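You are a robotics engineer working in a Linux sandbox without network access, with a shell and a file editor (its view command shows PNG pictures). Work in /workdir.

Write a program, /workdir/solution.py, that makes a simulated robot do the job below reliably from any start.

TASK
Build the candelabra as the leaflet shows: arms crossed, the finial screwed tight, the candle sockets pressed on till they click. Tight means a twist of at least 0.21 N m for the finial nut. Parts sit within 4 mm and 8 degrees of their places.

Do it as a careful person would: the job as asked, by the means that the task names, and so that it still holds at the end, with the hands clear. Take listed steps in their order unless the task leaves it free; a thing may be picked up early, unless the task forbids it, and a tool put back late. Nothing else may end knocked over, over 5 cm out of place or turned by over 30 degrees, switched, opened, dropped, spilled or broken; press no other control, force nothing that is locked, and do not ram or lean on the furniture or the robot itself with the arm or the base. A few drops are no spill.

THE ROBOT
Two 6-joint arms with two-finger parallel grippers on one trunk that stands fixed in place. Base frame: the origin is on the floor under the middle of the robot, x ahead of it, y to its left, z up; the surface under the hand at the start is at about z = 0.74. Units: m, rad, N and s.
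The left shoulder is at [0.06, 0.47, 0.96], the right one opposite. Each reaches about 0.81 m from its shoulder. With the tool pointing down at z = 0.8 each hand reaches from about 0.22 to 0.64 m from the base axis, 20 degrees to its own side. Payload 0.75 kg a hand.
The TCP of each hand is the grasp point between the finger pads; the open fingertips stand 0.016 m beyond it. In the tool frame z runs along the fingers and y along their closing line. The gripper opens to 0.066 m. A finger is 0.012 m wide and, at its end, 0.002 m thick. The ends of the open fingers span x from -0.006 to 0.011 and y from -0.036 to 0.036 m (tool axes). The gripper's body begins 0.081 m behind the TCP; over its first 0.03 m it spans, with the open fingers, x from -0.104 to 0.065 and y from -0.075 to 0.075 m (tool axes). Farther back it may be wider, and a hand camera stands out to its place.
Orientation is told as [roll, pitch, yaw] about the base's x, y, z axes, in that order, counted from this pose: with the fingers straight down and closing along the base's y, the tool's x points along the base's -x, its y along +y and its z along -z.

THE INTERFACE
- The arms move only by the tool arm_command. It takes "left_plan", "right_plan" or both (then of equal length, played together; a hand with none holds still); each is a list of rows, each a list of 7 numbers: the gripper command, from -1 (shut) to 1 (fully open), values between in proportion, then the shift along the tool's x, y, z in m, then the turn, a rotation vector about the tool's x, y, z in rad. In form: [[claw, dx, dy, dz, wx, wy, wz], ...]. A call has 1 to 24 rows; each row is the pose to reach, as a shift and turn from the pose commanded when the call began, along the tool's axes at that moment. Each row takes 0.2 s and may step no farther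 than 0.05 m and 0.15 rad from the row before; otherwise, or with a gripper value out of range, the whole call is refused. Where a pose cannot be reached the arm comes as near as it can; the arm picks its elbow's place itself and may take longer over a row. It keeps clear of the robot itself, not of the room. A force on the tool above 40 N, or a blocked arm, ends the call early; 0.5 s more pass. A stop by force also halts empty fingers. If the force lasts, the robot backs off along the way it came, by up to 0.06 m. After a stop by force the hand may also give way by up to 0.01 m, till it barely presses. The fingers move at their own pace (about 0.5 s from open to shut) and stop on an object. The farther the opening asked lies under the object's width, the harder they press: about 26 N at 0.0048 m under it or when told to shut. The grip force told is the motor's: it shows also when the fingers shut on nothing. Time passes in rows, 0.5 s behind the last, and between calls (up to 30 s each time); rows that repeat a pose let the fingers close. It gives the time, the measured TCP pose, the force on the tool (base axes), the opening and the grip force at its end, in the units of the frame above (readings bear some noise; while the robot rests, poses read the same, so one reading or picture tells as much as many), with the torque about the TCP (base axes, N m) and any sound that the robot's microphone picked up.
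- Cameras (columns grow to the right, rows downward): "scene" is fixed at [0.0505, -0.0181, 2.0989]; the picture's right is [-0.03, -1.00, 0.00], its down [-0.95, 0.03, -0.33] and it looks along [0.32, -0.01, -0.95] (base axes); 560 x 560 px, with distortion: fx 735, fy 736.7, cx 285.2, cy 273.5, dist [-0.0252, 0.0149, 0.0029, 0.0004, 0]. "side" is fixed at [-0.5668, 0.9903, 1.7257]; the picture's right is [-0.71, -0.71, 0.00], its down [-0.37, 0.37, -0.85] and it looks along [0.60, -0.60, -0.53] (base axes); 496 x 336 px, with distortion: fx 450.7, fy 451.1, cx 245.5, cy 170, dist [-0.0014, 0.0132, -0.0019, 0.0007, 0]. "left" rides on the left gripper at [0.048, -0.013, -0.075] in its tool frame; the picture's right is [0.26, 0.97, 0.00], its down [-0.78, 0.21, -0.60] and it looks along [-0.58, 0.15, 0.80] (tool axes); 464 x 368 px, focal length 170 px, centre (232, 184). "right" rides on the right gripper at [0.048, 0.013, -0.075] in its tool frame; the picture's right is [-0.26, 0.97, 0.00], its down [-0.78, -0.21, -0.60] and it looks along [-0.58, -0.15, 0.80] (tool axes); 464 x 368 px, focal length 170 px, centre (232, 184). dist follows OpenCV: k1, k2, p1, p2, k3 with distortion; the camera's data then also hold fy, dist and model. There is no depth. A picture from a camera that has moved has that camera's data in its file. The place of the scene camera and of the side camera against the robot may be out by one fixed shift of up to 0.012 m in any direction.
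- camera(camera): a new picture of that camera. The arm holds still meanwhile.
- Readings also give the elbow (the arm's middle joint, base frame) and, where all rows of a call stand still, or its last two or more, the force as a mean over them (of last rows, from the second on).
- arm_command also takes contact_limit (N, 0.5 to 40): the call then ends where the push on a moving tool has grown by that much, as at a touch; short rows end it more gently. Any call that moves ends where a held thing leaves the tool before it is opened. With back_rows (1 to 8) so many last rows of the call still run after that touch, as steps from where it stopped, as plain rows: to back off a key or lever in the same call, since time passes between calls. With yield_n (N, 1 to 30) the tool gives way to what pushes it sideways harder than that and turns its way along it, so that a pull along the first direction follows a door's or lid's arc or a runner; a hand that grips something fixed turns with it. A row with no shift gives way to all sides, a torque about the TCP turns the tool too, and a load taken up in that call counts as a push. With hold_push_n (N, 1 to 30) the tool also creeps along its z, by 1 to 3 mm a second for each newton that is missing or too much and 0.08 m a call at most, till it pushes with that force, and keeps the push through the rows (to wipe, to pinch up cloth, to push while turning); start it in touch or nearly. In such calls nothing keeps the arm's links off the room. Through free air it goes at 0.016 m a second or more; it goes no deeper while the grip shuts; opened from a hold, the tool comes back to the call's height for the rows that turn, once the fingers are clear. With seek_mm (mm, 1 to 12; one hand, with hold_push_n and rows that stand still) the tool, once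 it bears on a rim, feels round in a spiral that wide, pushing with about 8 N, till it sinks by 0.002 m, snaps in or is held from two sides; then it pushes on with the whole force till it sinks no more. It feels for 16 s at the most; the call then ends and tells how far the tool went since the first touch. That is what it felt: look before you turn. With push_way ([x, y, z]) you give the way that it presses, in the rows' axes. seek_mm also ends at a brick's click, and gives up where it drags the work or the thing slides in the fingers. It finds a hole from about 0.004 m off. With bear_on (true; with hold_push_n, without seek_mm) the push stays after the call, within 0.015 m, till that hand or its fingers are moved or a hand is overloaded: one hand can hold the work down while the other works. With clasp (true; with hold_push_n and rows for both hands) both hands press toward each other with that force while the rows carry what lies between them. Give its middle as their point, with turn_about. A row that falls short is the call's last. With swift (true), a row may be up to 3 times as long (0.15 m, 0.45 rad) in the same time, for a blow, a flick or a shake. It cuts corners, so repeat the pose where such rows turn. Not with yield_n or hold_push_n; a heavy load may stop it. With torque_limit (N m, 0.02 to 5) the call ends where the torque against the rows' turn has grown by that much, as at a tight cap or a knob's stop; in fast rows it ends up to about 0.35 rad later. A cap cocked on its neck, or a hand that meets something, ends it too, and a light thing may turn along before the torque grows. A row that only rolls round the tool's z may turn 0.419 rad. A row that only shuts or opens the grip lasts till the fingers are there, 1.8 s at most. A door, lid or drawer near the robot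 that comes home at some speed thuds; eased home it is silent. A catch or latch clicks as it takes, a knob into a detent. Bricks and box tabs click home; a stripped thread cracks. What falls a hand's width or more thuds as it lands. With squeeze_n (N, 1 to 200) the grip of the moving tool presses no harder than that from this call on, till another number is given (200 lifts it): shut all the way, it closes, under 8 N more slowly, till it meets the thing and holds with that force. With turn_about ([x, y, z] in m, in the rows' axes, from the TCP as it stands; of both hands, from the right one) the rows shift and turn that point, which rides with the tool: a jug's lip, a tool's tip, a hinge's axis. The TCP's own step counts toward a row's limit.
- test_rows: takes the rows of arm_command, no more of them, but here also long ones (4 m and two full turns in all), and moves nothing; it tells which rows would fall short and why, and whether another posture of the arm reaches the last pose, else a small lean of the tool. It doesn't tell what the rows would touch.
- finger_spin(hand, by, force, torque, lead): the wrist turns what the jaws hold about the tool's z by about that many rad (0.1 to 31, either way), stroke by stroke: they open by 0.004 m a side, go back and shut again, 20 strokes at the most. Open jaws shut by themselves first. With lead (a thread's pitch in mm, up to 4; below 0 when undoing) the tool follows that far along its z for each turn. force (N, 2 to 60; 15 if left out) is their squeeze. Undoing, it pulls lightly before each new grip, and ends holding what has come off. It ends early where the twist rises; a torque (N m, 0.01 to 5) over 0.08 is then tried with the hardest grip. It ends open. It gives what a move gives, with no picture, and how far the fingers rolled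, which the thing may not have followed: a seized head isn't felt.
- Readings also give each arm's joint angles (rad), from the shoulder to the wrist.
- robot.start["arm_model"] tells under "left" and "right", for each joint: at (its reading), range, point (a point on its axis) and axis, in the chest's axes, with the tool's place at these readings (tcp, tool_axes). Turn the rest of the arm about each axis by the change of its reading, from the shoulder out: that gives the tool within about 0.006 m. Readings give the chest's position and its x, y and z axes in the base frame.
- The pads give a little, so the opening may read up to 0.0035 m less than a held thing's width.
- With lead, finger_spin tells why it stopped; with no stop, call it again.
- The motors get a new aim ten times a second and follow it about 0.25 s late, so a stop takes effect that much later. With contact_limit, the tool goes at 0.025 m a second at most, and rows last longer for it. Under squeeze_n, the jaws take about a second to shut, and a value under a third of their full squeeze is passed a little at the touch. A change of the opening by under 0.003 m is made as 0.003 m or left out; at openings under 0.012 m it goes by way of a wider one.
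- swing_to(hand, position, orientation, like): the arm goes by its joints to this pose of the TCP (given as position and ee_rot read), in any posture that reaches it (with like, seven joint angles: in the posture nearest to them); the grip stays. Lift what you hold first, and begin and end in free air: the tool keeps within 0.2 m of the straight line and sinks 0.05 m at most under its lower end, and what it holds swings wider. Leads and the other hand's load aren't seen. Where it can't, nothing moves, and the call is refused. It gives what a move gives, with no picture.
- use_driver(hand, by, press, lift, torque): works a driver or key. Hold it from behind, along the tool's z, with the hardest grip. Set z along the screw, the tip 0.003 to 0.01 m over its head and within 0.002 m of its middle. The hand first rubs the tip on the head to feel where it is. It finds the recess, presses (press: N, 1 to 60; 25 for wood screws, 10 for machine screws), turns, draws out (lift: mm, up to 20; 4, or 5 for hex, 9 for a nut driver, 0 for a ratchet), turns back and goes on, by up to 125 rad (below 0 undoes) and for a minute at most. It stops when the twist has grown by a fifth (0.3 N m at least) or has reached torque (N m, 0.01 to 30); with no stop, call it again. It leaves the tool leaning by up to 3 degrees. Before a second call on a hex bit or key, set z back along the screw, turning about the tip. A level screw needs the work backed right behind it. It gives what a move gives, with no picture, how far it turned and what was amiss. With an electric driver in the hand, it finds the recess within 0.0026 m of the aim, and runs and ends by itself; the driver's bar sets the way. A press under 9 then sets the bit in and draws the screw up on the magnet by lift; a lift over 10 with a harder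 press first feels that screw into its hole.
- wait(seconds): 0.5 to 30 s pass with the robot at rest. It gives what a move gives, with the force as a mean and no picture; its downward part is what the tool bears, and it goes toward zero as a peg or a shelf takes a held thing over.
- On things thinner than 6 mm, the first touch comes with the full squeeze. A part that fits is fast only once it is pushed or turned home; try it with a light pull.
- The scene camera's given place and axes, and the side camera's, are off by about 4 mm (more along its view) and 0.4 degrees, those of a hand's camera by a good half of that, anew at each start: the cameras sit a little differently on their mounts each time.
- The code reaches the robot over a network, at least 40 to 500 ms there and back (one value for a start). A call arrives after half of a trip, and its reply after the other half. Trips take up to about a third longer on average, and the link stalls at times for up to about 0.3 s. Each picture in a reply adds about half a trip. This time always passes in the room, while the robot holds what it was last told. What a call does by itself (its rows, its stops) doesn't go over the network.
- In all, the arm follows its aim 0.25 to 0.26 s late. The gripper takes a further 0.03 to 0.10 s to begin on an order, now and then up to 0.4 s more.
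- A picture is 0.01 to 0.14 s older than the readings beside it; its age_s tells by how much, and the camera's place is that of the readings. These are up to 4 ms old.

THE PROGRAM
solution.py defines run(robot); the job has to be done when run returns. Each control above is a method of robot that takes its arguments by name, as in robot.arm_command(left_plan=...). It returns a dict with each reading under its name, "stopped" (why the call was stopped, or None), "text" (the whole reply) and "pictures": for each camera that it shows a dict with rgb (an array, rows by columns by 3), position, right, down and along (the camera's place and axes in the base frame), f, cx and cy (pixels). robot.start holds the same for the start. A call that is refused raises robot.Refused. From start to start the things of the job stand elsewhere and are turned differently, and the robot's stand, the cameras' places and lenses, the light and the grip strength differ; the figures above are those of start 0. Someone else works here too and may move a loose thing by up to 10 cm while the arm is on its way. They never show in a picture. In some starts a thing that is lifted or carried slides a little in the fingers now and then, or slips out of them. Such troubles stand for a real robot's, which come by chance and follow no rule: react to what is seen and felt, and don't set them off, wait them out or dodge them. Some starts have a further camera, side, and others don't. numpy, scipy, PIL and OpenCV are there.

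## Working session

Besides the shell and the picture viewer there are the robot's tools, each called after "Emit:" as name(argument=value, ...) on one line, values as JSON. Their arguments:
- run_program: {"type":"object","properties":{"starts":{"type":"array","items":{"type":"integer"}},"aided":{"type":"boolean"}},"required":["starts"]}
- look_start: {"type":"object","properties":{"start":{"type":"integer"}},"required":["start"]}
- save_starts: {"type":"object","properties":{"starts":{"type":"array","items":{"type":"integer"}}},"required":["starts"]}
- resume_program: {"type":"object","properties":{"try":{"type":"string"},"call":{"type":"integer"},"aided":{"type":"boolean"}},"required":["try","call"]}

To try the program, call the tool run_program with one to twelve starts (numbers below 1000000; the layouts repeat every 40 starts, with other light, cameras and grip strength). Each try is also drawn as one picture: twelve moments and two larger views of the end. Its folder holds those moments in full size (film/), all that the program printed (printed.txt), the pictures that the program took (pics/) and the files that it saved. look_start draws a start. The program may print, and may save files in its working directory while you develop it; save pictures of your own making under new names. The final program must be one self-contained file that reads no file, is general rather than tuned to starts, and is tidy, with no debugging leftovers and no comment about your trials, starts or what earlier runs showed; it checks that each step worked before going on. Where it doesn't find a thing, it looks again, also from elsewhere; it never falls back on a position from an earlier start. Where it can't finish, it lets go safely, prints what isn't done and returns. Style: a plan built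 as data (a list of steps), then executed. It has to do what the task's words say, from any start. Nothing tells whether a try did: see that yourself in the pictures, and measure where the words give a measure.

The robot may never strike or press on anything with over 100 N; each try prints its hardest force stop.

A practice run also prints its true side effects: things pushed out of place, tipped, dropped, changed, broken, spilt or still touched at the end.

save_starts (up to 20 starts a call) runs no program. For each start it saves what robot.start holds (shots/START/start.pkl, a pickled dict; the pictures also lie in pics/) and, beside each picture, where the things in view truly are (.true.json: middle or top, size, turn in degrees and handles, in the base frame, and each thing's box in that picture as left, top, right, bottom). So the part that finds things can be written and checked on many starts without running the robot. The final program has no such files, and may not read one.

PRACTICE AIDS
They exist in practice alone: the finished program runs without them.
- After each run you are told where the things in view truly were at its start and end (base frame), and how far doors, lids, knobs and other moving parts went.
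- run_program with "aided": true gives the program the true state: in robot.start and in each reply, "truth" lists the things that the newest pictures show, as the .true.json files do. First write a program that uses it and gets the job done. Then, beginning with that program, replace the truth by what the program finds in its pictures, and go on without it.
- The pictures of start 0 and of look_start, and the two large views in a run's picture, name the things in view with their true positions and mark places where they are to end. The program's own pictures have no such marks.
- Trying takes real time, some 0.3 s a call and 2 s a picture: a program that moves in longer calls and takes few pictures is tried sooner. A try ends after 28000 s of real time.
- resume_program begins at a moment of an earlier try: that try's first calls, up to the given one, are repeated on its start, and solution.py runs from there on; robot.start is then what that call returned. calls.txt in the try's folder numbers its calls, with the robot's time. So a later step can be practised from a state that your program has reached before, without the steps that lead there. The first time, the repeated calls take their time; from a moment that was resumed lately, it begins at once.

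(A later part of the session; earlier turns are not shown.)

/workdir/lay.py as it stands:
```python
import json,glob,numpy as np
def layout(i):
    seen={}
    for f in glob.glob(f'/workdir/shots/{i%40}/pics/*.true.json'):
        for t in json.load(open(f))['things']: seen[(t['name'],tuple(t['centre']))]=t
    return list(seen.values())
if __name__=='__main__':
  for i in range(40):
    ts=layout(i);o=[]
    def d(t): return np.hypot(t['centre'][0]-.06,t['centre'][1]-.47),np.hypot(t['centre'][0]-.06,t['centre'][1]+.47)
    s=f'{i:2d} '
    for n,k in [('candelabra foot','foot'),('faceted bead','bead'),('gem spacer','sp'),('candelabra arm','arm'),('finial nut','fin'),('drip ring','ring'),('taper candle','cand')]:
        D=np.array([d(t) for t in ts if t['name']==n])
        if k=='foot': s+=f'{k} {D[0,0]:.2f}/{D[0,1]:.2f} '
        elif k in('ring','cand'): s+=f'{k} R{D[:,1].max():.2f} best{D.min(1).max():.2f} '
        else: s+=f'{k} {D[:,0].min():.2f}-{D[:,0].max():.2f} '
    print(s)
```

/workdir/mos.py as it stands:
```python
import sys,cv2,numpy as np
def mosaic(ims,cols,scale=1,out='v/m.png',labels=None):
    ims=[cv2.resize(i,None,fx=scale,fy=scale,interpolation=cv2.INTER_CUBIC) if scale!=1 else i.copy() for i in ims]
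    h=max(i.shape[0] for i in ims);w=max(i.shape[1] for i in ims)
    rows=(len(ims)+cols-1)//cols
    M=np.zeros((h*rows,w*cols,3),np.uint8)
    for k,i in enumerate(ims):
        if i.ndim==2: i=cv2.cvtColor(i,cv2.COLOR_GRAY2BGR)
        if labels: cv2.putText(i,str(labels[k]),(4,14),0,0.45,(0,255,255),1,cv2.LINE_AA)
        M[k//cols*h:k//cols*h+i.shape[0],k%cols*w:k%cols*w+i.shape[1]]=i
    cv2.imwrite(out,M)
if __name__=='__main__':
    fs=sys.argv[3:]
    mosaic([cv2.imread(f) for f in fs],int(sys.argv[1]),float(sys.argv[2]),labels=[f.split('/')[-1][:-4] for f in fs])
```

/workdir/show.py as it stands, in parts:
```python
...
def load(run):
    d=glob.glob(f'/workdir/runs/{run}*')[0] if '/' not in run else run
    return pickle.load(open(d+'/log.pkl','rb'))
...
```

```bash
cd /workdir; cat src/f_job.py
```

```text
# ---------------------------------------------------------------- the steps of the job

STACKED = {'purple bead': 0.028, 'pink bead': 0.028, 'spacer': 0.013, 'arm': 0.014}
ROD_SIDE, PITCH = 0.0078, 0.00088
STROKE = 2.7  # how far the wrist rolls to either side
TIGHT = 0.38  # the wrist's reading for a tight finial; it includes the wrist's own friction

# The height above a pin's flange at which a part comes to rest, and that at which it has to find its way in.
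CROWN = {'ring': (0, PIN_TOP - FLANGE), 'socket': (0.0055, PIN_TOP - FLANGE), 'candle': (0.0205, 0.039)}

# Where to tap, one after the other, along and across the hand's heading (in steps of the search).
TAPS = np.array([(0, 0), (1, 0), (-1, 0), (0, 0.8), (0, -0.8), (2, 0), (-2, 0), (1.1, 0.9), (-1.1, -0.9), (1.1, -0.9),
                 (-1.1, 0.9), (3, 0), (-3, 0), (0, 1.7), (0, -1.7), (2.2, 1), (-2.2, -1), (2.2, -1), (-2.2, 1)])


def lane(start, end):
    """Cylinders over the way that the foot slides."""
    return np.array([(x, y, 0.07, TABLE, TABLE + 0.02) for x, y, _ in np.linspace(start, end, 12)])


def in_the_way(part, columns, margin):
    return any(gaps(np.array([(x, y, TABLE)]), columns)[0] < radius + margin for x, y, radius, _, _ in cylinders(part))


def choose_station(bench):
    """A place for the foot that both hands reach well and that few parts must be cleared from."""
    def cost(place):
        crown = np.array([(*place[:2], 0.13, TABLE, TABLE + 0.2)])
        total = sum(40 * max(apart(place, arm.shoulder) - 0.545, 0) + 200 * max(apart(place, arm.shoulder) - 0.565, 0)
                    for arm in bench.arms) + 300 * max(0.066 - bench.lookup(bench.ground, place), 0)
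        for part in bench.loose:
            weight = {'rack': 50, 'candle': 50, 'arm': 2}.get(part.kind, 1)
            total += weight * (in_the_way(part, lane(bench.foot.p, place), 0.012) or
                               part.kind in ('ring', 'socket', 'candle') and in_the_way(part, crown, 0.005))
        return total + 3 * apart(place, bench.foot.p)

    return min(np.array(list(itertools.product(np.arange(0.29, 0.41, 0.01), np.arange(-0.04, 0.041, 0.01), [TABLE]))),
               key=cost)


def clear_station(bench):
    """Move away whatever lies in the foot's way or could not be picked up beside the finished candelabra."""
    bench.station = place = choose_station(bench)
    crown = np.array([(*place[:2], 0.115, TABLE, TABLE + 0.2)])
    bench.reserved = np.vstack([crown, lane(bench.foot.p, place)])
    for _ in range(12):
        late = np.vstack([crown, cylinders(*bench.lying('rack'), *bench.lying('candle'))])
        early = np.vstack([cylinders(*(part.moved(place) for part in bench.built)), late[1:]])
        blockers = [part for part in bench.loose if part.kind not in ('rack', 'candle') and (
            in_the_way(part, bench.reserved[1:], 0.01) or apart(part.p, place) < 0.25 and
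            bench.plan(part, [], 0, late if part.kind in ('ring', 'socket', 'finial') else early).cost > 2.5)]
        if not blockers:
            return
        carry(bench, set_aside(bench, min(blockers, key=lambda p: bench.plan(p, [], 0, bench.columns(p)).cost)))
    raise Failed('the place for the foot does not get clear')


def rod_pose(foot, held, heading):
    return tool_pose(foot.moved(foot.p, rz(heading)), held)


def pinch_rod(arm, foot, held, heading):
    """Close the fingers on the rod from this heading; gives the direction and the width that they measure."""
    arm.grip(0.034)
    arm.line(*rod_pose(foot, held, heading), 0.015)
    arm.settle(*rod_pose(foot, held, heading), 0.002)
    close_on(arm, foot)
    return bearing(arm.R[:, 1]), arm.width


def rod_yaw(*pinches):
    """The yaw of the square rod that these pinches imply."""
    directions, widths = np.transpose(pinches)
    yaws = np.radians(np.arange(90))
    angles = directions - yaws[:, None]
    misfit = ROD_SIDE * (abs(np.cos(angles)) + abs(np.sin(angles))) - widths
    return yaws[np.argmin(misfit.var(axis=1) + 0.3 * misfit.mean(axis=1) ** 2)]


def drag(arm, goal, R):
    """Pull something heavy along: the command runs ahead by as much as the joints gave way on the first half."""
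    path = arm.straight(goal, R, 0.008)
    half = max(len(path) // 2, min(len(path), 5))
    arm.follow(path[:half])
    lag = arm.q - arm.aim
    if apart(arm.p, goal) > 0.012:
        arm.send(list(np.linspace(arm.aim, path[-1] - lag, len(path) - half + 5)[1:]))
    arm.send(list(np.linspace(arm.aim, arm.q - arm.lag.mean(axis=0), 3)[1:]))


def slide_foot(bench):
    """Slide the foot by its rod to the station, and turn it on the way so that the arms will point to the corners."""
    clear_station(bench)
    (foot, rod), options = bench.built, []
    for arm, (_, held), heading in itertools.product(bench.arms, holds(foot), HEADINGS):
        def cost(place, twist):
            pose = rod_pose(foot.moved(place), held, heading + twist)
            return bench.best_pose(arm, [pose], 0.04, bench.columns(*bench.built), 0.12)[0]

        if cost(foot.p, 0) < np.inf:
            for step in (-0.45, 0.45):
                twists = [twist for twist in np.arange(-0.8, 0.81, 0.2)
                          if max(cost(bench.station, twist), cost(bench.station, twist + step)) < 4]
                total = max(cost(foot.p, 0), cost(foot.p, step), cost((foot.p + bench.station) / 2, 0),
                            cost(bench.station, 0), cost(bench.station, step)) - 0.1 * len(twists)
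                options.append((total, arm, held, heading, step, twists))
    total, arm, held, heading, step, twists = min(options, key=lambda option: option[0], default=[np.inf] * 6)
    if total == np.inf:
        raise Failed('no hand can slide the foot')
    p, R = rod_pose(foot, held, heading + step)
    arm.opening = 0.05
    bench.travel(arm, arm.joints(p + 0.125 * (UP - level(heading + step)), R, 0.1))
    locate(bench, arm, arm.look())
    arm.line(rod_pose(foot, held, heading + step)[0] + 0.04 * (UP - level(heading + step)), R)
    yaw = rod_yaw(pinch_rod(arm, foot, held, heading + step), pinch_rod(arm, foot, held, heading))
    most = 5 * apart(foot.p, bench.station)
    heading += np.clip(min(twists + [0], key=lambda twist: abs(wrap(yaw + twist - np.pi / 4, np.pi / 2))), -most, most)
    drag(arm, *rod_pose(foot.moved(bench.station), held, heading))
    foot.p = rod.p = np.r_[(arm.p + arm.R @ held.p)[:2], TABLE]
    foot.R = rod.R = rz(rod_yaw((bearing(arm.R[:, 1]), arm.width), pinch_rod(arm, foot, held, heading + step)))
    arm.grip(0.04)
    arm.line(arm.p + 0.125 * (UP - level(heading + step)))
    locate(bench, arm, arm.look())
    if apart(foot.p, bench.station) > 0.025 or max(apart(foot.p, arm.shoulder) for arm in bench.arms) > 0.578:
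        raise Failed('the foot did not come to its station')
    bench.reserved = np.array([(*foot.p[:2], 0.115, TABLE, TABLE + 0.2)])


def locate(bench, arm, view, near=()):
    """Correct the candelabra's place by a hand's picture: as a whole, then the parts `near` by themselves."""
    hiding = [arm.holding()] if arm.held else []
    fit(bench.built, [view], shifts(0.007, 0.007), hiding)
    if bench.placed('arm'):
        fit(bench.built, [view], [turning(UP, 0.08)], hiding)
    if fit(bench.built, [view], shifts(0.001, 0.001, 0.0015), hiding) < 0.35:
        raise Failed('the candelabra is not where it was')
    hiding += [part for part in bench.others(*near) if part.kind != 'arm']
    if near and fit(near, [view], shifts(0.002, 0.002), hiding) < 0.35:
        raise Failed(f'the {near[0].kind} is not to be seen')


def offer(bench, arm, yaw, mouth, near, depth, step):
    """Bring the held part over the point that `mouth` gives, and tap about there until it sinks in by `depth`."""
    def pose():
        return tool_pose(arm.held.moved(mouth(), rz(yaw)), arm.held)

    p, R = pose()
    ahead = np.cross(R[:, 1], UP)
    forward = R[2, 2] < -0.95 and arm.joints(p + 0.04 * UP + 0.02 * ahead, R) is not None
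    lookout = p + 0.04 * UP + 0.02 * ahead * forward
    bench.travel(arm, arm.joints(lookout, R, 0.2))
    for taps in (TAPS[:3], TAPS[:7], TAPS):
        view = arm.look()
        gauge(arm, view)
        locate(bench, arm, view, near)
        p, R = pose()
        for along, across in taps * step:
            arm.poise(p + along * ahead + across * R[:, 1], R, arm.held.p, 0.009, 0.0004)
            if arm.sink(arm.held.p, mouth()[2] - depth - 0.003) < mouth()[2] - depth:
                return
            arm.follow([arm.lowered(arm.q, arm.held.p, mouth()[2] + 0.014)])
        arm.line(lookout, R)
    raise Failed(f'the {arm.held.kind} does not go on')


def lower_to(arm, z):
    """Lower the held part along what guides it; gives the height that it came to."""
    arm.line(arm.p + (z - arm.holding().p[2]) * UP, step=0.008)
    return arm.holding().p[2]


def inspect(bench, arm, part, near=()):
    """Count a part as built, and check from above that it sits where it belongs."""
    view = arm.look()
    bench.built.append(part)
    locate(bench, arm, view, [*near, part] if near else ())
    for bar in bench.placed('arm') if not near else ():
        fit([bar], [view], [turning(UP, 0.06)], bench.others(bar))
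    seen = part.moved(part.p)
    support = fit([seen], [view], shifts(0.001, 0.001, 0.001), bench.others(part))
    if support < 0.4 or np.linalg.norm(seen.p - part.p) > 0.0035:
        bench.built.remove(part)
        raise Failed(f'the {part.kind} does not sit in its place')


def stack_top(bench):
    return bench.foot.at(0, COLLAR + sum(STACKED.get(part.kind, 0) for part in bench.built))


def thread(bench, kind):
    """Put a bead or the spacer on the rod, as far down as the hand has room."""
    def release():
        return bench.foot.at(0, max(stack_top(bench)[2] - bench.foot.p[2], ROD_TOP - 0.08))

    arm, goal = take(bench, kind, likenesses(Part(kind, release() + 0.01 * UP)), ROD_TOP + TABLE + 0.03 - release()[2])
    offer(bench, arm, goal.yaw, lambda: bench.foot.at(0, ROD_TOP), (), 0.005, 0.003)
    lower_to(arm, release()[2] + 0.001)
    let_go(arm, ROD_TOP + TABLE + 0.025 - arm.p[2])
    inspect(bench, arm, Part(kind, stack_top(bench)))


def thread_arm(bench):
    """Put an arm on the square of the rod; the second goes across the first."""
    first = bench.placed('arm')
    yaws = first[0].yaw + np.array([-0.5, 0.5]) * np.pi if first else bench.foot.yaw + np.arange(4) * np.pi / 2
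    seat = stack_top(bench) + 0.01 * UP
    arm, goal = take(bench, 'arm', [Part('arm', seat, rz(yaw)) for yaw in yaws], ROD_TOP + TABLE + 0.04 - seat[2])
    offer(bench, arm, goal.yaw, lambda: bench.foot.at(0, ROD_TOP), (), 0.005, 0.002)
    through = bench.foot.p[2] + SQUARE_TOP - 0.007
    arm.sink(arm.held.p, through - 0.002)
    start = arm.aim

    def swing_to(angle):
        twist = arm.inverse(arm.p, rz(angle) @ arm.R) - arm.inverse(arm.p, arm.R)
        arm.send(list(np.linspace(arm.aim, start + twist, 6)[1:]))

    for swing in (0.07, 0, -0.07, -0.14, 0, 0.14, 0.22, 0.3, 0, -0.22, -0.3, -0.4, -0.5, -0.6, -0.7, -0.8, 0, 0.4, 0.5,
                  0.6, 0.7, 0.8):
        if arm.holding().p[2] < through:
            break
        swing_to(swing)
        if abs(arm.reply[arm.name + '_wrist_torque'][2]) > 0.19:
            swing_to(swing + 0.11 * np.sign(arm.reply[arm.name + '_wrist_torque'][2]))
            break
    else:
        raise Failed('the arm does not go on the square')
    lower_to(arm, stack_top(bench)[2])
    part = let_go(arm, ROD_TOP + TABLE + 0.04 - arm.p[2])
    inspect(bench, arm, Part('arm', stack_top(bench), rz(part.yaw)))


def roll(arm, angle, pace, **options):
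    arm.send(list(np.linspace(arm.aim, arm.aim + ROLL_JOINT * angle, int(abs(angle) / pace) + 2)[1:]), **options)


def bear(arm, angle):
    """Lean on what is held, or ease off, by turning the shoulder's command."""
    arm.send(list(np.linspace(arm.aim, arm.aim + SHOULDER_JOINT * angle, int(abs(angle) / 0.008) + 2)[1:]))


def start_finial(bench):
    """Set the finial on the rod's tip and give it a first turn; a light pull tells whether the thread has caught."""
    arm, goal = take(bench, 'finial', likenesses(Part('finial', bench.foot.at(0, ROD_TOP))), 0.04)
    yaw = goal.yaw + arm.inverse(*tool_pose(goal, arm.held))[5] + 2.3
    for _ in range(4):
        offer(bench, arm, yaw, lambda: bench.foot.at(0, ROD_TOP), (), 0.0015, 0.0015)
        roll(arm, STROKE - arm.aim[5], 0.24)
        height = arm.p[2]
        bear(arm, -0.05)
        if arm.p[2] < height + 0.003:
            bear(arm, 0.025)
            arm.held = None
            bench.built.append(Part('finial', bench.foot.at(0, ROD_TOP - 0.005)))
            return arm.grip(0.046)
        arm.line(arm.p + 0.03 * UP)
    raise Failed('the finial does not catch the thread')


def grip_finial(bench, arm, angle):
    """Take the finial on the rod, with the wrist's axis on the rod's and at this angle, and lean on it."""
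    finial, = bench.placed('finial')
    arm.grip(0.046)
    roll(arm, angle - arm.aim[5], 0.39)
    locate(bench, arm, arm.look())
    p, R = finial.at(0, 0.03), attitude(bearing(arm.R[:, 1]) - np.pi / 2)
    arm.poise(p, R, np.zeros(3), 0.004, 0.0005)
    arm.sink(np.zeros(3), p[2])
    close_on(arm, finial)
    bear(arm, 0.02)


def screw_finial(bench):
    """Run the finial down, stroke by stroke, and tighten it by the flats. Leaning on it keeps the foot still."""
    finial, = bench.placed('finial')
    arm = min(bench.arms, key=lambda arm: apart(arm.p, finial.p))
    for _ in range(12):
        grip_finial(bench, arm, -STROKE)
        roll(arm, 2 * STROKE, 0.24, torque_limit=0.12)
        finial.p[2] = max(finial.p[2] - PITCH * (arm.q[5] + STROKE) / (2 * np.pi), stack_top(bench)[2])
        seated = arm.reply['stopped']
        arm.send([arm.q - arm.lag.mean(axis=0)])
        if seated and finial.p[2] < stack_top(bench)[2] + 2 * PITCH:
            break
    else:
        raise Failed('the finial does not run down')
    arm.grip(0.046)
    arm.line(arm.p + 0.035 * UP)
    arm.reset(arm.aim)
    grip_finial(bench, arm, -1.0)
    widths = [arm.width]
    for _ in range(2):
        bear(arm, -0.02)
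        grip_finial(bench, arm, -1.0 + len(widths) * np.pi / 12)
        widths.append(arm.width)
    if np.argmin(widths) < 2:
        bear(arm, -0.02)
        grip_finial(bench, arm, -1.0 + np.argmin(widths) * np.pi / 12)
    twists = [0]
    while np.mean(twists[-2:]) < TIGHT:
        if len(twists) > 25:
            raise Failed('the finial does not get tight')
        roll(arm, 0.04, 0.02)
        twists.append(arm.reply[arm.name + '_wrist_torque'][2])
    print(f'The finial is tightened to {np.mean(twists[-2:]):.2f} N m.')
    arm.send([arm.q - arm.lag.mean(axis=0)])
    arm.grip(0.046)
    arm.line(arm.p + LOOK * UP)
    bench.built.remove(finial)
    inspect(bench, arm, Part('finial', stack_top(bench)))
    bench.built += [Part('pin', part.at(x, FLANGE)) for part in bench.placed('arm') for x in (-PIN, PIN)]


def pile(bench, pin):
    """A pin and what sits on it."""
    return [part for part in bench.built if apart(part.p, pin.p) < 0.02]


def crown(bench, kind):
    """Put a ring, socket or candle on the next pin that lacks one, beginning far from the candles' rack."""
    rest, mouth = CROWN[kind]
    pin = max((pin for pin in bench.placed('pin') if all(part.kind != kind for part in pile(bench, pin))),
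              key=lambda pin: apart(pin.p, bench.arms[1].shoulder))
    arm, goal = take(bench, kind, likenesses(Part(kind, pin.at(0, rest + 0.004))), mouth - rest + 0.035)
    offer(bench, arm, goal.yaw, lambda: pin.at(0, mouth), pile(bench, pin), 0.004, 0.0015)
    if lower_to(arm, pin.p[2] + rest) > pin.p[2] + rest + 0.006:
        raise Failed(f'the {kind} sticks on the way down')
    let_go(arm, LOOK)
    inspect(bench, arm, Part(kind, pin.at(0, rest)), pile(bench, pin))


def press_socket(bench):
    """Press the last socket down with the shut fingers in its cup until it clicks."""
    socket, tip = bench.placed('socket')[-1], np.array([0.002, 0, 0.016])
    axes = [attitude(heading, lean) for lean in (0, 0.1, 0.2, 0.3, 0.4) for heading in HEADINGS]
    poses = [(socket.at(0, 0.028) - R @ tip, R) for R in axes]
    arm, index = bench.best_hand(poses, 0, bench.columns(socket), 0.04)
    if index is None:
        raise Failed('no hand can press the socket')
    p, R = poses[index]
    arm.opening = 0
    bench.travel(arm, arm.joints(p + 0.04 * UP, R))
    locate(bench, arm, arm.look(), pile(bench, socket))
    arm.poise(socket.at(0, 0.035) - R @ tip, R, tip, 0.008, 0.0007)
    arm.sink(tip, socket.p[2] + 0.023)
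    p, lag = arm.p, arm.q - arm.aim
    for depth in np.arange(0.003, 0.04, 0.003):
        arm.send([arm.joints(p - depth * UP, R, 0.1) - lag] * 2)
        clicked = arm.heard('snap', 'click')
        if clicked or arm.reply[arm.name + '_ft_force'][2] > 33:
            break
    arm.line(p + LOOK * UP, R, 0.012)
    if not clicked:
        raise Failed('the socket does not click')
    socket.p[2] -= 0.0015
```

```bash
cd /workdir; ls runs | tail -8; grep -n "" runs/045_start3/printed_full.txt | sed -n '60,140p' | cut -c1-330; cat show.py st.py mf.py
```

```text
041_start0
042_start0
043_start0
044_start1
044_start2
044_start3
044_start4
045_start3
60:[314 502s]   scan [('foot', 331, 1, 0.0), ('rack', 462, -186, 0.0), ('arm', 466, 212, 0.0), ('arm', 325, 331, 0.0), ('ring', 594, -130, 0.0), ('ring', 316, -336, 0.0), ('ring', 284, -175, 0.0), ('sock', 550, -385, 0.0), ('sock', 250, -376, 0.0), ('cand', 433, -259, 0.0), ('cand', 453, -211, 0.0), ('cand', 472, -162, 0.0), ('c
61:[314 502s] == step 4 thread the pink bead real 91
62:[314 502s]   pick pink bead [0.5081 0.3609] left cost 3.67 lean 0.00 -> [0.503  0.3429 0.7579]
63:[316 510s]    fit 105 confirm pink bead sup 0.92 d [ 0.4 -1.1  0. ] [0.  0.  2.1]
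64:[321 516s]    fit 106 gauge pink bead sup 0.93 d [ 0.6 -0.2 -0.6] [ 0.4  0.5 -0. ]
65:[321 516s]   held [13.4  0.2  6.6] w 0.0359 gf 32.6
66:[323 519s]    fit 107 gauge pink bead sup 1.00 d [-0.   0.1 -0.1] [-0.1  0.1  0. ]
67:[329 525s]    fit 108 confirm pink bead sup 0.83 d [-0.4 -0.1  0. ] [ 0.  -0.  -0.8]
68:[329 525s]   pick pink bead [0.5016 0.3432] left cost 1.71 lean 0.67 -> [0.495 0.34  0.74 ]
69:[331 528s]    fit 109 confirm pink bead sup 1.00 d [-0.4 -0.3  0. ] [ 0.  -0.   0.7]
70:[342 539s]    fit 110 gauge pink bead sup 1.00 d [0.6 0.7 0.1] [ 0. -0. -0.]
71:[342 539s]   held [ 9.3 -0.2 11.6] w 0.0355 gf 32.4
72:[344 544s]    fit 111 gauge pink bead sup 1.00 d [ 0.4  0.8 -0.2] [-0.1  0.   0. ]
73:[353 553s]   ! arm_command ["left hand out of reach, approached as far as the arm can: row 1 (row 1: the arm can't take that pose from this posture; short by 0.0 m and 0.07 rad)"]
74:[355 554s]    fit 112 confirm pink bead sup 0.92 d [-0.7 -1.2  0. ] [0. 0. 0.]
75:[355 554s]   pick pink bead [0.4988 0.3395] left cost 0.05 lean 0.15 -> [0.3308 0.0007 0.8381]
76:[357 560s]    fit 113 confirm pink bead sup 0.87 d [-0.1  1.3  0. ] [0. 0. 0.]
77:[363 566s]   ! arm_command ['stops so far: 1, the hardest at 40 N', 'stopped in row 1 (left hand): the force on the tool passed its limit at 40 N (the readings are from after the stop); the commanded pose is now the measured one']
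78:[363 566s] Could not thread the pink bead: the left arm stopped: stopped in row 1 (left hand): the force on the tool passed its limit at 40 N (the readings are from after the stop); the commanded pose is now the measured one.
79:[370 577s]    fit 114 find_foot foot sup 0.75 d [ 0.5 -0.6  0. ] [0. 0. 0.]
80:[370 577s]    fit 119 gone ring sup 0.61 d [-0. -0.  0.] [0. 0. 0.]
81:[370 577s]   scan [('foot', 331, 1, 0.0), ('rack', 462, -186, 0.0), ('arm', 466, 212, 0.0), ('arm', 325, 331, 0.0), ('ring', 594, -130, 0.0), ('ring', 316, -336, 0.0), ('ring', 284, -175, 0.0), ('sock', 550, -385, 0.0), ('sock', 250, -376, 0.0), ('cand', 433, -259, 0.0), ('cand', 453, -211, 0.0), ('cand', 472, -162, 0.0), ('c
82:[370 577s] == step 4 thread the pink bead real 117
83:[370 577s]   pick pink bead [0.4987 0.3407] left cost 0.05 lean 0.15 -> [0.3308 0.0007 0.8381]
84:[372 582s]    fit 133 confirm pink bead sup 0.87 d [-0.2  0.3  0. ] [0. 0. 0.]
85:[380 590s]    fit 134 gauge pink bead sup 0.93 d [ 0.1 -0.2 -0.1] [ 0.  -0.8  0. ]
86:[380 590s]   held [ 0.8 -0.3 19. ] w 0.0367 gf 32.7
87:[382 593s]    fit 135 gauge pink bead sup 1.00 d [ 0.6 -1.1  0.3] [-0.1 -0.1  0. ]
88:[387 602s]    sink from [0.3306 0.0003 0.9122] to [0.3308 0.001  0.8994] want 0.9000 F [0.7, -0.1, -0.1]
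89:[391 608s]    fit 140 inspect pink bead sup 0.96 d [ 0.4 -0.6  0.4] [0. 0. 0.]
90:[391 608s] == step 5 thread the first arm real 128
91:[391 608s]   pick arm [0.4663 0.2124] left cost 0.50 lean 0.15 -> [0.3309 0.0004 0.8529]
92:[393 611s]    fit 141 confirm arm sup 0.85 d [0.8 0.2 0. ] [0. 0. 0.]
93:[404 621s]    fit 142 gauge arm sup 0.81 d [-0.   0.3  0.1] [0.2 0.8 0.1]
94:[404 621s]   held [-0.   0.3 18.4] w 0.0281 gf 32.7
95:[405 625s]   DROP arm [0.4957 0.2341 0.8391]
96:[407 627s] Could not thread the first arm: dropped.
97:[415 638s]    fit 143 find_foot foot sup 0.70 d [ 0.4 -0.7  0. ] [0. 0. 0.]
98:[415 638s]    fit 147 gone ring sup 0.61 d [-0. -0.  0.] [0. 0. 0.]
99:[422 656s]    fit 160 identify arm 3 views sup 0.83 [0.4903 0.2406 0.747 ] tilt 0 yaw 0
100:[422 656s]   scan [('foot', 331, 0, 0.0), ('rack', 462, -186, 0.0), ('arm', 325, 331, 0.0), ('ring', 594, -130, 0.0), ('ring', 316, -336, 0.0), ('ring', 284, -175, 0.0), ('sock', 550, -385, 0.0), ('sock', 250, -376, 0.0), ('cand', 433, -259, 0.0), ('cand', 453, -211, 0.0), ('cand', 472, -162, 0.0), ('cand', 491, -114, 0.0), 
101:[422 656s] == step 5 thread the first arm real 144
102:[422 656s]   pick arm [0.4903 0.2406] left cost 0.50 lean 0.15 -> [0.3309 0.0004 0.8529]
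103:[424 660s]    fit 161 confirm arm sup 0.86 d [ 0.1 -0.2  0. ] [ 0.   0.  -0.2]
104:[435 670s]    fit 162 gauge arm sup 0.70 d [-3.   0.5 -1.4] [0.1 0.3 0.3]
105:[435 670s]   held [ 2.2 -0.3 19.5] w 0.0281 gf 33.3
106:[436 672s]   ! arm_command ['stops so far: 1, the hardest at 40 N', 'stopped in row 5 (left hand): the held thing left the tool; the commanded pose is now the measured one']
107:[436 672s] Could not thread the first arm: the left arm stopped: stopped in row 5 (left hand): the held thing left the tool; the commanded pose is now the measured one.
108:[444 684s]    fit 163 find_foot foot sup 0.71 d [ 0.4 -0.9  0. ] [0. 0. 0.]
109:[444 684s]    fit 167 gone ring sup 0.61 d [-0. -0.  0.] [0. 0. 0.]
110:[451 701s]    fit 180 identify arm 3 views sup 0.15 [0.352  0.4978 0.747 ] tilt 0 yaw 0
111:[458 716s]    fit 181 identify arm 3 views sup 0.17 [0.4787 0.5041 0.747 ] tilt 0 yaw 0
112:[460 720s]    fit 182 identify arm 1 views sup 0.47 [0.6796 0.1482 0.747 ] tilt 0 yaw 0
113:[507 789s]    fit 183 identify arm 1 views sup 0.41 [0.6715 0.0504 0.747 ] tilt 0 yaw 0
114:[511 796s]    fit 184 identify arm 2 views sup 0.25 [0.6487 0.4898 0.747 ] tilt 0 yaw 0
115:[518 811s]    fit 185 identify arm 3 views sup 0.17 [0.3685 0.4974 0.747 ] tilt 0 yaw 0
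116:[518 811s]   scan [('foot', 331, 0, 0.0), ('rack', 462, -186, 0.0), ('arm', 325, 331, 0.0), ('ring', 594, -130, 0.0), ('ring', 316, -336, 0.0), ('ring', 284, -175, 0.0), ('sock', 550, -385, 0.0), ('sock', 250, -376, 0.0), ('cand', 433, -259, 0.0), ('cand', 453, -211, 0.0), ('cand', 472, -162, 0.0), ('cand', 491, -114, 0.0), 
117:[518 811s] == step 5 thread the first arm real 195
118:[518 811s]   pick arm [0.3245 0.3312] left cost 0.51 lean 0.15 -> [0.3309 0.0004 0.8529]
119:[521 820s]    fit 186 confirm arm sup 0.83 d [-2.   0.1  0. ] [0.  0.  2.2]
120:[527 826s]    fit 187 gauge arm sup 0.73 d [-0.3 -0.  -1. ] [-0.2  0.4  0.3]
121:[527 826s]   held [ 1.5 -0.1 19. ] w 0.0281 gf 33.0
122:[529 830s]    fit 188 gauge arm sup 0.75 d [ 0.3  0.1 -0.3] [-0.3 -1.1  0.2]
123:[535 841s]    sink from [0.3304 0.0003 0.9141] to [0.3301 0.0014 0.8979] want 0.9010 F [-1.1, 2.8, -0.1]
124:[536 843s]    sink from [0.3301 0.0014 0.8979] to [0.3313 0.0013 0.8869] want 0.8850 F [1.0, -3.1, 1.5]
125:[540 848s]    fit 194 inspect arm sup 0.89 d [0. 0. 0.] [ 0.   0.  -0.2]
126:[540 848s]    fit 195 inspect arm sup 0.90 d [-0.1 -0.1  0.5] [0. 0. 0.]
127:[540 848s] == step 6 thread the second purple bead real 207
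128:[540 848s]   pick purple bead [0.409  0.3975] left cost 0.58 lean 0.36 -> [0.405 0.4   0.74 ]
129:[542 853s]    fit 196 confirm purple bead sup 0.87 d [1.3 0.5 0. ] [ 0.  -0.  -3.6]
130:[549 860s]    fit 197 gauge purple bead sup 1.00 d [ 0.  -1.7  0.8] [-0.1  0.  -0. ]
131:[549 860s]   held [-6.4 -0.8 14.9] w 0.0367 gf 32.8
132:[551 863s]    fit 198 gauge purple bead sup 0.92 d [-0.   0.3  0.7] [0.2 0.5 0. ]
133:[558 870s]    fit 199 confirm purple bead sup 1.00 d [-0.3  0.5  0. ] [0. 0. 0.]
134:[558 870s]   pick purple bead [0.4053 0.4001] left cost 0.18 lean 0.00 -> [0.3308 0.0012 0.8671]
135:[560 875s]    fit 200 confirm purple bead sup 0.93 d [ 0.  -0.4  0. ] [0. 0. 0.]
136:[566 882s]    fit 201 gauge purple bead sup 1.00 d [ 0.4  0.  -0.2] [-0.4  1.1 -0. ]
137:[566 882s]   held [ 0.2  0.1 18.5] w 0.0367 gf 32.8
138:[568 885s]    fit 202 gauge purple bead sup 1.00 d [-0.  -0.1 -0. ] [-0.6 -0.2  0. ]
139:[571 890s]    sink from [0.3307 0.0002 0.9139] to [0.3303 0.0014 0.8981] want 0.9002 F [-2.8, 5.1, -0.9]
140:[575 895s]    fit 209 inspect arm sup 0.80 d [0. 0. 0.] [0. 0. 0.]
# show.py RUN calls a b | fits i j k ... | views i j k
exec(open('/workdir/off.py').read())
def load(run):
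    d=glob.glob(f'/workdir/runs/{run}*')[0] if '/' not in run else run
    return pickle.load(open(d+'/log.pkl','rb'))
ARMS={n:Arm(Fake(0),n) for n in('left','right')}
def mkview(D,i):
    v=D['views'][i]
    if v['h']=='scene':
        return None
    w=View(dict(f=v['f'],cx=232.,cy=184.,position=v['c'],right=v['R'][:,0],down=v['R'][:,1],along=v['R'][:,2],rgb=v['rgb']))
    a=ARMS[v['h']];a.error=v['error'];p,R=a.pose(v['q']);w.p,w.tR=p,R;w.eye=a;w.q=v['q']
    w.hide_fingers([p+finger_points(v['width'],side,(0.016,-0.06))@R.T for side in(-1,1)]);return w
def fitpic(D,i,size=110,scale=3,which='after',dots=True):
    f=D['fits'][i];v=mkview(D,f['view']);parts=[Part(*p) for p in f[which]];others=[Part(*p) for p in f['others']]
    pts=edges(parts,v,others)[0];u=v.project(pts) if len(pts) else v.project(parts[0].p)[None]
    im=cv2.resize(np.uint8(255*np.clip(D['views'][f['view']]['rgb'][...,::-1]/255,0,1)**.7),None,fx=scale,fy=scale,interpolation=cv2.INTER_CUBIC)
    if dots:
      for a in u: cv2.circle(im,tuple(np.int32(((a+.5)*scale-.5)*8)),5,(0,0,255),-1,cv2.LINE_AA,3)
    c=(u.min(0)+u.max(0))/2;lo=np.clip(c-size/2,0,[464-size,368-size]).astype(int)*scale
    return im[lo[1]:lo[1]+size*scale,lo[0]:lo[0]+size*scale]
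if __name__=='__main__':
    D=load(sys.argv[1]);a=sys.argv[3:]
    if sys.argv[2]=='calls':
        err={v['h']:v['error'] for v in D['views']}
        for c in D['calls']:
            if int(a[0])<=c['n']<=int(a[1]):
                A=ARMS[c['h']];A.error=err.get(c['h'],A.error);p,R=A.pose(c['q'])
                print(c['n'],c['h'][0],c['by'][:6],p,'hd %.1f'%np.degrees(bearing(R[:,1])-np.pi/2),'lag',((c['q']-c['aim'])*1e3).round().astype(int),'F',c['F'],'M',c['M'],'w',c['w'],c['gf'])
    if sys.argv[2].startswith('fits'):
        size=int(sys.argv[2][4:] or 110);sc=max(1,390//size)
        mosaic([fitpic(D,int(i),size,sc) for i in a],min(len(a),1600//(size*sc)),labels=a)
    if sys.argv[2]=='views':
        mosaic([np.uint8(255*(D['views'][int(i)]['rgb'][...,::-1]/255)**.8) for i in a],3,labels=a)
    if sys.argv[2]=='multi':   # show.py - multi[size] run:fit ...
        pass
# offline: bench=bench_at(run, step)
exec(open('/workdir/show.py').read().split("if __name__")[0])
def bench_at(run,step):
    D=load(run);S=D['states'][step];b=Bench(Fake(0))
    for a,(e,m,aim,rest,o,h,lag) in zip(b.arms,S['arms']):
        a.error,a.mount,a.aim,a.opening,a.held=e,m,a.rest if rest else aim,o,h and Part(*h);a.q=a.aim+a.lag.mean(axis=0);a.p,a.R=a.pose(a.q)
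    b.overhead.error=S['overhead'][0]
    b.loose=[Part(*p) for p in S['loose']];b.built=[Part(*p) for p in S['built']];b.__dict__.update(S['rest'])
    b.clutter=[(np.float32(f),t) for f,t in S['maps'][0]];b.ground=np.float32(S['maps'][1])
    b.mat=np.unpackbits(S['mat'])[:b.ground.size].reshape(b.ground.shape)>0
    return b
def plot(b,name='v/m.png',extra=()):
    sc=3;im=np.zeros((*b.ground.shape,3),np.uint8);im[b.ground>0]=(90,140,90);im[b.clutter[0][0]<=0]=(0,140,200);im[b.clutter[1][0]<=0]=(0,0,200)
    im=cv2.resize(im[::-1,::-1],None,fx=2,fy=2,interpolation=cv2.INTER_NEAREST);H,W=im.shape[:2]
    for p in b.loose+b.built+list(extra):
        for x,y,r,_,_ in cylinders(p): cv2.circle(im,(int(W-(y-AREA[0][1])*1000),int(H-(x-AREA[0][0])*1000)),int(r*1000),(255,255,255),1)
        if p in b.loose: cv2.putText(im,p.kind[:4],(int(W-(p.p[1]-AREA[0][1])*1000)+14,int(H-(p.p[0]-AREA[0][0])*1000)),0,.45,(0,255,255),1)
    cv2.imwrite(name,im)
def views_of(D,b,ids):
    out=[]
    for i in ids:
        v=D['views'][i]
        if v['h']=='scene':
            w=View(dict(v['pic'],rgb=v['rgb']));e=b.overhead.error;w.c,w.R=w.c+e[:3],turn(e[3:])@w.R
        else:
            a=b.arms[v['h']=='right'];w=View(dict(v['pic'],rgb=v['rgb']));w.c,w.R=a.camera(v['q']);p,R=a.pose(v['q'])
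            w.hide_fingers([p+finger_points(v['width'],side,(0.016,-0.06))@R.T for side in(-1,1)])
        w.id=i;out.append(w)
    return out
# mf.py SIZE run:fit run:fit ...
exec(open('/workdir/show.py').read().split("if __name__")[0])
size=int(sys.argv[1]);sc=max(1,260//size);cache={};ims=[]
for a in sys.argv[2:]:
    r,i=a.split(':')
    if r not in cache: cache={r:load(r)}
    ims.append(fitpic(cache[r],int(i),size,sc))
mosaic(ims,min(len(ims),1600//(size*sc)),labels=[a[-9:] for a in sys.argv[2:]])
```

```bash
cd /workdir; python show.py 045 calls 343 364 | cut -c1-220; python - <<'E'
import pickle,numpy as np
np.set_printoptions(precision=3,suppress=True,linewidth=200)
D=pickle.load(open('runs/045_start3/log.pkl','rb'))
for c in D['calls']:
    if 345<=c['n']<=357 or 422<=c['n']<=437: print(c['n'],c['by'],c['aim'],c['q'],c['w'])
E
sed -n 1,5p runs/045_start3/calls.txt; cat off.py | head -40
```

```text
343 l follow [0.4958 0.3442 0.8023] hd -99.7 lag [-2 34 -2  8  2 -4] F [3.2, 0.1, -2.2] M [0.05, -0.02, -0.02] w 0.0355 32.9
345 l follow [0.4969 0.3432 0.7665] hd -100.1 lag [ 4  9  9 10  8 -1] F [-2.6, 0.2, 2.1] M [-0.04, 0.06, -0.09] w 0.0355 32.7
346 l settle [0.4959 0.3426 0.7647] hd -99.5 lag [ 4 32  3  5  1  6] F [2.0, 0.5, -2.6] M [-0.03, 0.04, -0.08] w 0.0355 32.6
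347 l settle [0.4933 0.343  0.7637] hd -99.9 lag [ 3 36  4  0 -5  9] F [1.9, 0.4, -2.5] M [0.03, -0.05, 0.09] w 0.0355 32.8
348 l settle [0.4975 0.343  0.7679] hd -99.8 lag [ 2 35 12 11 -3  1] F [0.8, -0.4, -2.5] M [0.12, -0.07, 0.0] w 0.0355 32.8
349 l follow [0.4992 0.3429 0.7582] hd -99.6 lag [  2  -1   9   8   5 -12] F [-6.5, 1.0, 8.9] M [0.05, 0.19, -0.07] w 0.0355 32.5
350 l settle [0.4997 0.3431 0.7581] hd -98.9 lag [  7  -3  -5  -4   5 -15] F [1.6, 2.2, 8.6] M [-0.03, 0.21, -0.12] w 0.0355 32.7
351 l settle [0.4997 0.3431 0.758 ] hd -98.8 lag [ 11  -6 -10 -17   3 -14] F [4.8, 0.7, 11.7] M [-0.08, 0.25, -0.13] w 0.0355 32.9
352 l settle [0.4996 0.3431 0.758 ] hd -98.6 lag [ 16  -9 -13 -33   2 -13] F [8.9, 1.1, 13.8] M [-0.08, 0.23, -0.11] w 0.0355 33.1
353 l grip [0.4996 0.343  0.7584] hd -98.6 lag [ 16  -9 -13 -32   4 -14] F [-0.9, 0.7, 1.2] M [0.08, 0.01, 0.03] w 0.0464 0.0
354 l follow [0.4957 0.338  0.8069] hd -97.1 lag [ 11   9  59 -54 -49  54] F [2.6, 0.2, -1.6] M [0.08, -0.03, 0.09] w 0.0464 0.0
356 l follow [0.4938 0.3413 0.8072] hd 2.8 lag [  4 -15  47  -1 -50 -50] F [-2.2, 1.8, 2.0] M [0.04, 0.04, -0.04] w 0.0534 0.1
358 l follow [0.5009 0.3408 0.7723] hd 2.8 lag [  1  -9  45  -5 -52 -52] F [-2.5, 1.0, 0.8] M [0.02, 0.03, 0.03] w 0.0534 0.1
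359 l settle [0.499  0.3414 0.7713] hd -0.2 lag [  6  -9  46  -6 -57 -44] F [-2.9, 0.8, 1.3] M [-0.01, -0.08, -0.02] w 0.0534 0.1
360 l follow [0.5127 0.337  0.7687] hd 2.5 lag [  6 -10  42  -3 -51 -42] F [-0.5, 0.4, 1.2] M [0.01, 0.09, 0.01] w 0.0534 0.1
361 l settle [0.4951 0.3421 0.7576] hd -0.5 lag [  8 -17  22  -6 -73 -30] F [8.5, -1.1, 8.2] M [0.02, -0.12, -0.04] w 0.053 0.0
362 l settle [0.4917 0.3428 0.7574] hd 1.9 lag [ 10 -21  37  -9 -67 -25] F [2.0, 0.2, 6.8] M [0.03, -0.15, -0.12] w 0.0534 0.0
363 l settle [0.4952 0.3404 0.7578] hd -1.5 lag [ 0 16 10  0  0  0] F [-1.3, 1.0, 1.6] M [-0.08, -0.1, -0.07] w 0.0534 0.0
345 follow [ 0.063  0.838  1.554 -0.986  1.195  2.353] [ 0.067  0.847  1.562 -0.976  1.203  2.352] 0.0355
346 settle [ 0.063  0.813  1.573 -0.992  1.19   2.353] [ 0.067  0.845  1.575 -0.987  1.191  2.359] 0.0355
347 settle [ 0.063  0.81   1.573 -0.978  1.201  2.344] [ 0.066  0.846  1.577 -0.978  1.196  2.354] 0.0355
348 settle [ 0.063  0.806  1.554 -0.986  1.201  2.344] [ 0.065  0.841  1.566 -0.975  1.198  2.345] 0.0355
349 follow [ 0.064  0.868  1.544 -0.992  1.183  2.371] [ 0.066  0.868  1.553 -0.984  1.188  2.359] 0.0355
350 settle [ 0.064  0.873  1.563 -0.996  1.183  2.38 ] [ 0.07   0.87   1.557 -1.     1.188  2.365] 0.0355
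351 settle [ 0.059  0.875  1.569 -0.984  1.183  2.38 ] [ 0.07   0.87   1.559 -1.001  1.187  2.365] 0.0355
352 settle [ 0.055  0.878  1.574 -0.971  1.183  2.38 ] [ 0.071  0.869  1.561 -1.004  1.185  2.367] 0.0355
353 grip [ 0.055  0.878  1.574 -0.971  1.183  2.38 ] [ 0.071  0.869  1.56  -1.004  1.187  2.366] 0.0464
354 follow [ 0.055  0.719  1.589 -0.973  1.243  2.283] [ 0.066  0.728  1.648 -1.027  1.194  2.337] 0.0464
356 follow [-0.303  0.496  1.749  0.039  0.734 -0.388] [-0.299  0.482  1.796  0.038  0.685 -0.439] 0.0534
423 follow [-0.493  0.547  1.61   0.022  0.795 -0.303] [-0.495  0.578  1.618  0.024  0.795 -0.312] 0.0449
425 follow [-0.499  0.649  1.62   0.018  0.707 -0.306] [-0.497  0.652  1.636  0.021  0.704 -0.306] 0.0449
426 settle [-0.493  0.649  1.601  0.018  0.713 -0.306] [-0.492  0.656  1.614  0.013  0.713 -0.302] 0.0449
427 settle [-0.499  0.624  1.62   0.027  0.713 -0.314] [-0.493  0.656  1.622  0.02   0.714 -0.308] 0.0449
428 settle [-0.501  0.622  1.62   0.027  0.707 -0.314] [-0.501  0.656  1.622  0.028  0.712 -0.311] 0.0449
429 follow [-0.493  0.675  1.62   0.02   0.681 -0.315] [-0.499  0.68   1.626  0.024  0.686 -0.31 ] 0.0449
430 settle [-0.49   0.675  1.602  0.02   0.681 -0.315] [-0.494  0.683  1.614  0.026  0.683 -0.322] 0.0449
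431 settle [-0.499  0.65   1.621  0.02   0.681 -0.304] [-0.494  0.681  1.622  0.024  0.676 -0.312] 0.0449
432 settle [-0.5    0.648  1.621  0.02   0.688 -0.304] [-0.497  0.68   1.626  0.017  0.679 -0.301] 0.0449
433 grip [-0.5    0.648  1.621  0.02   0.688 -0.304] [-0.5    0.678  1.627  0.021  0.683 -0.31 ] 0.0281
434 follow [-0.501  0.544  1.6    0.014  0.795 -0.306] [-0.501  0.583  1.611  0.016  0.792 -0.306] 0.0281
436 follow [-0.739  0.55   1.3    0.04   1.071 -0.517] [-0.739  0.567  1.31   0.04   1.071 -0.517] 0.0
1 5.4 s arm_command
2 6.6 s arm_command
3 7.5 s swing_to
4 12.1 s arm_command
5 12.9 s swing_to
# offline helpers
import pickle,sys,time,glob
exec(''.join(open(f).read() for f in sorted(glob.glob('/workdir/src/[a-z]_*.py'))))
from mos import mosaic
from lay import layout
np.set_printoptions(precision=4,suppress=True,linewidth=200)
ALL=['foot','rack','arm','arm','purple bead','purple bead','pink bead','finial','spacer']+['ring']*4+['socket']*4
class Fake:
    Refused=RuntimeError
    def __init__(s,n): s.start=pickle.load(open(f'/workdir/shots/{n%40}/start.pkl','rb'))
def old_view(arm,v):
    w=View(dict(f=v['f'],cx=232.,cy=184.,position=v['c'],right=v['R'][:,0],down=v['R'][:,1],along=v['R'][:,2],rgb=v['rgb']))
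    w.eye,w.q=arm,v.get('q2',v['q']);w.c,w.R=arm.camera(w.q);p,R=arm.pose(w.q)
    w.hide_fingers([p+finger_points(v['width'],side,(0.016,-0.06))@R.T for side in(-1,1)])
    return w
def draw(view,parts,scale=2,label=True,gamma=1):
    im=cv2.resize(np.uint8(255*np.clip(view.rgb[...,::-1]*(.6+.4*view.free[...,None])/255,0,1)**gamma),None,fx=scale,fy=scale,interpolation=cv2.INTER_CUBIC)
    for p in parts:
        u=view.project(p.outline(view)[0])
        for a in u:
            if abs(a).max()<2000: cv2.circle(im,tuple(np.int32(((a+.5)*scale-.5)*8)),4,(0,0,255),-1,cv2.LINE_AA,3)
        a=view.project(p.p)*scale
        if label and abs(a).max()<3000: cv2.putText(im,'%s %.2f'%(p.kind[:3],getattr(p,'score',0)),(int(a[0])+10,int(a[1])-12),0,.4,(0,255,255),1,cv2.LINE_AA)
    return im
```

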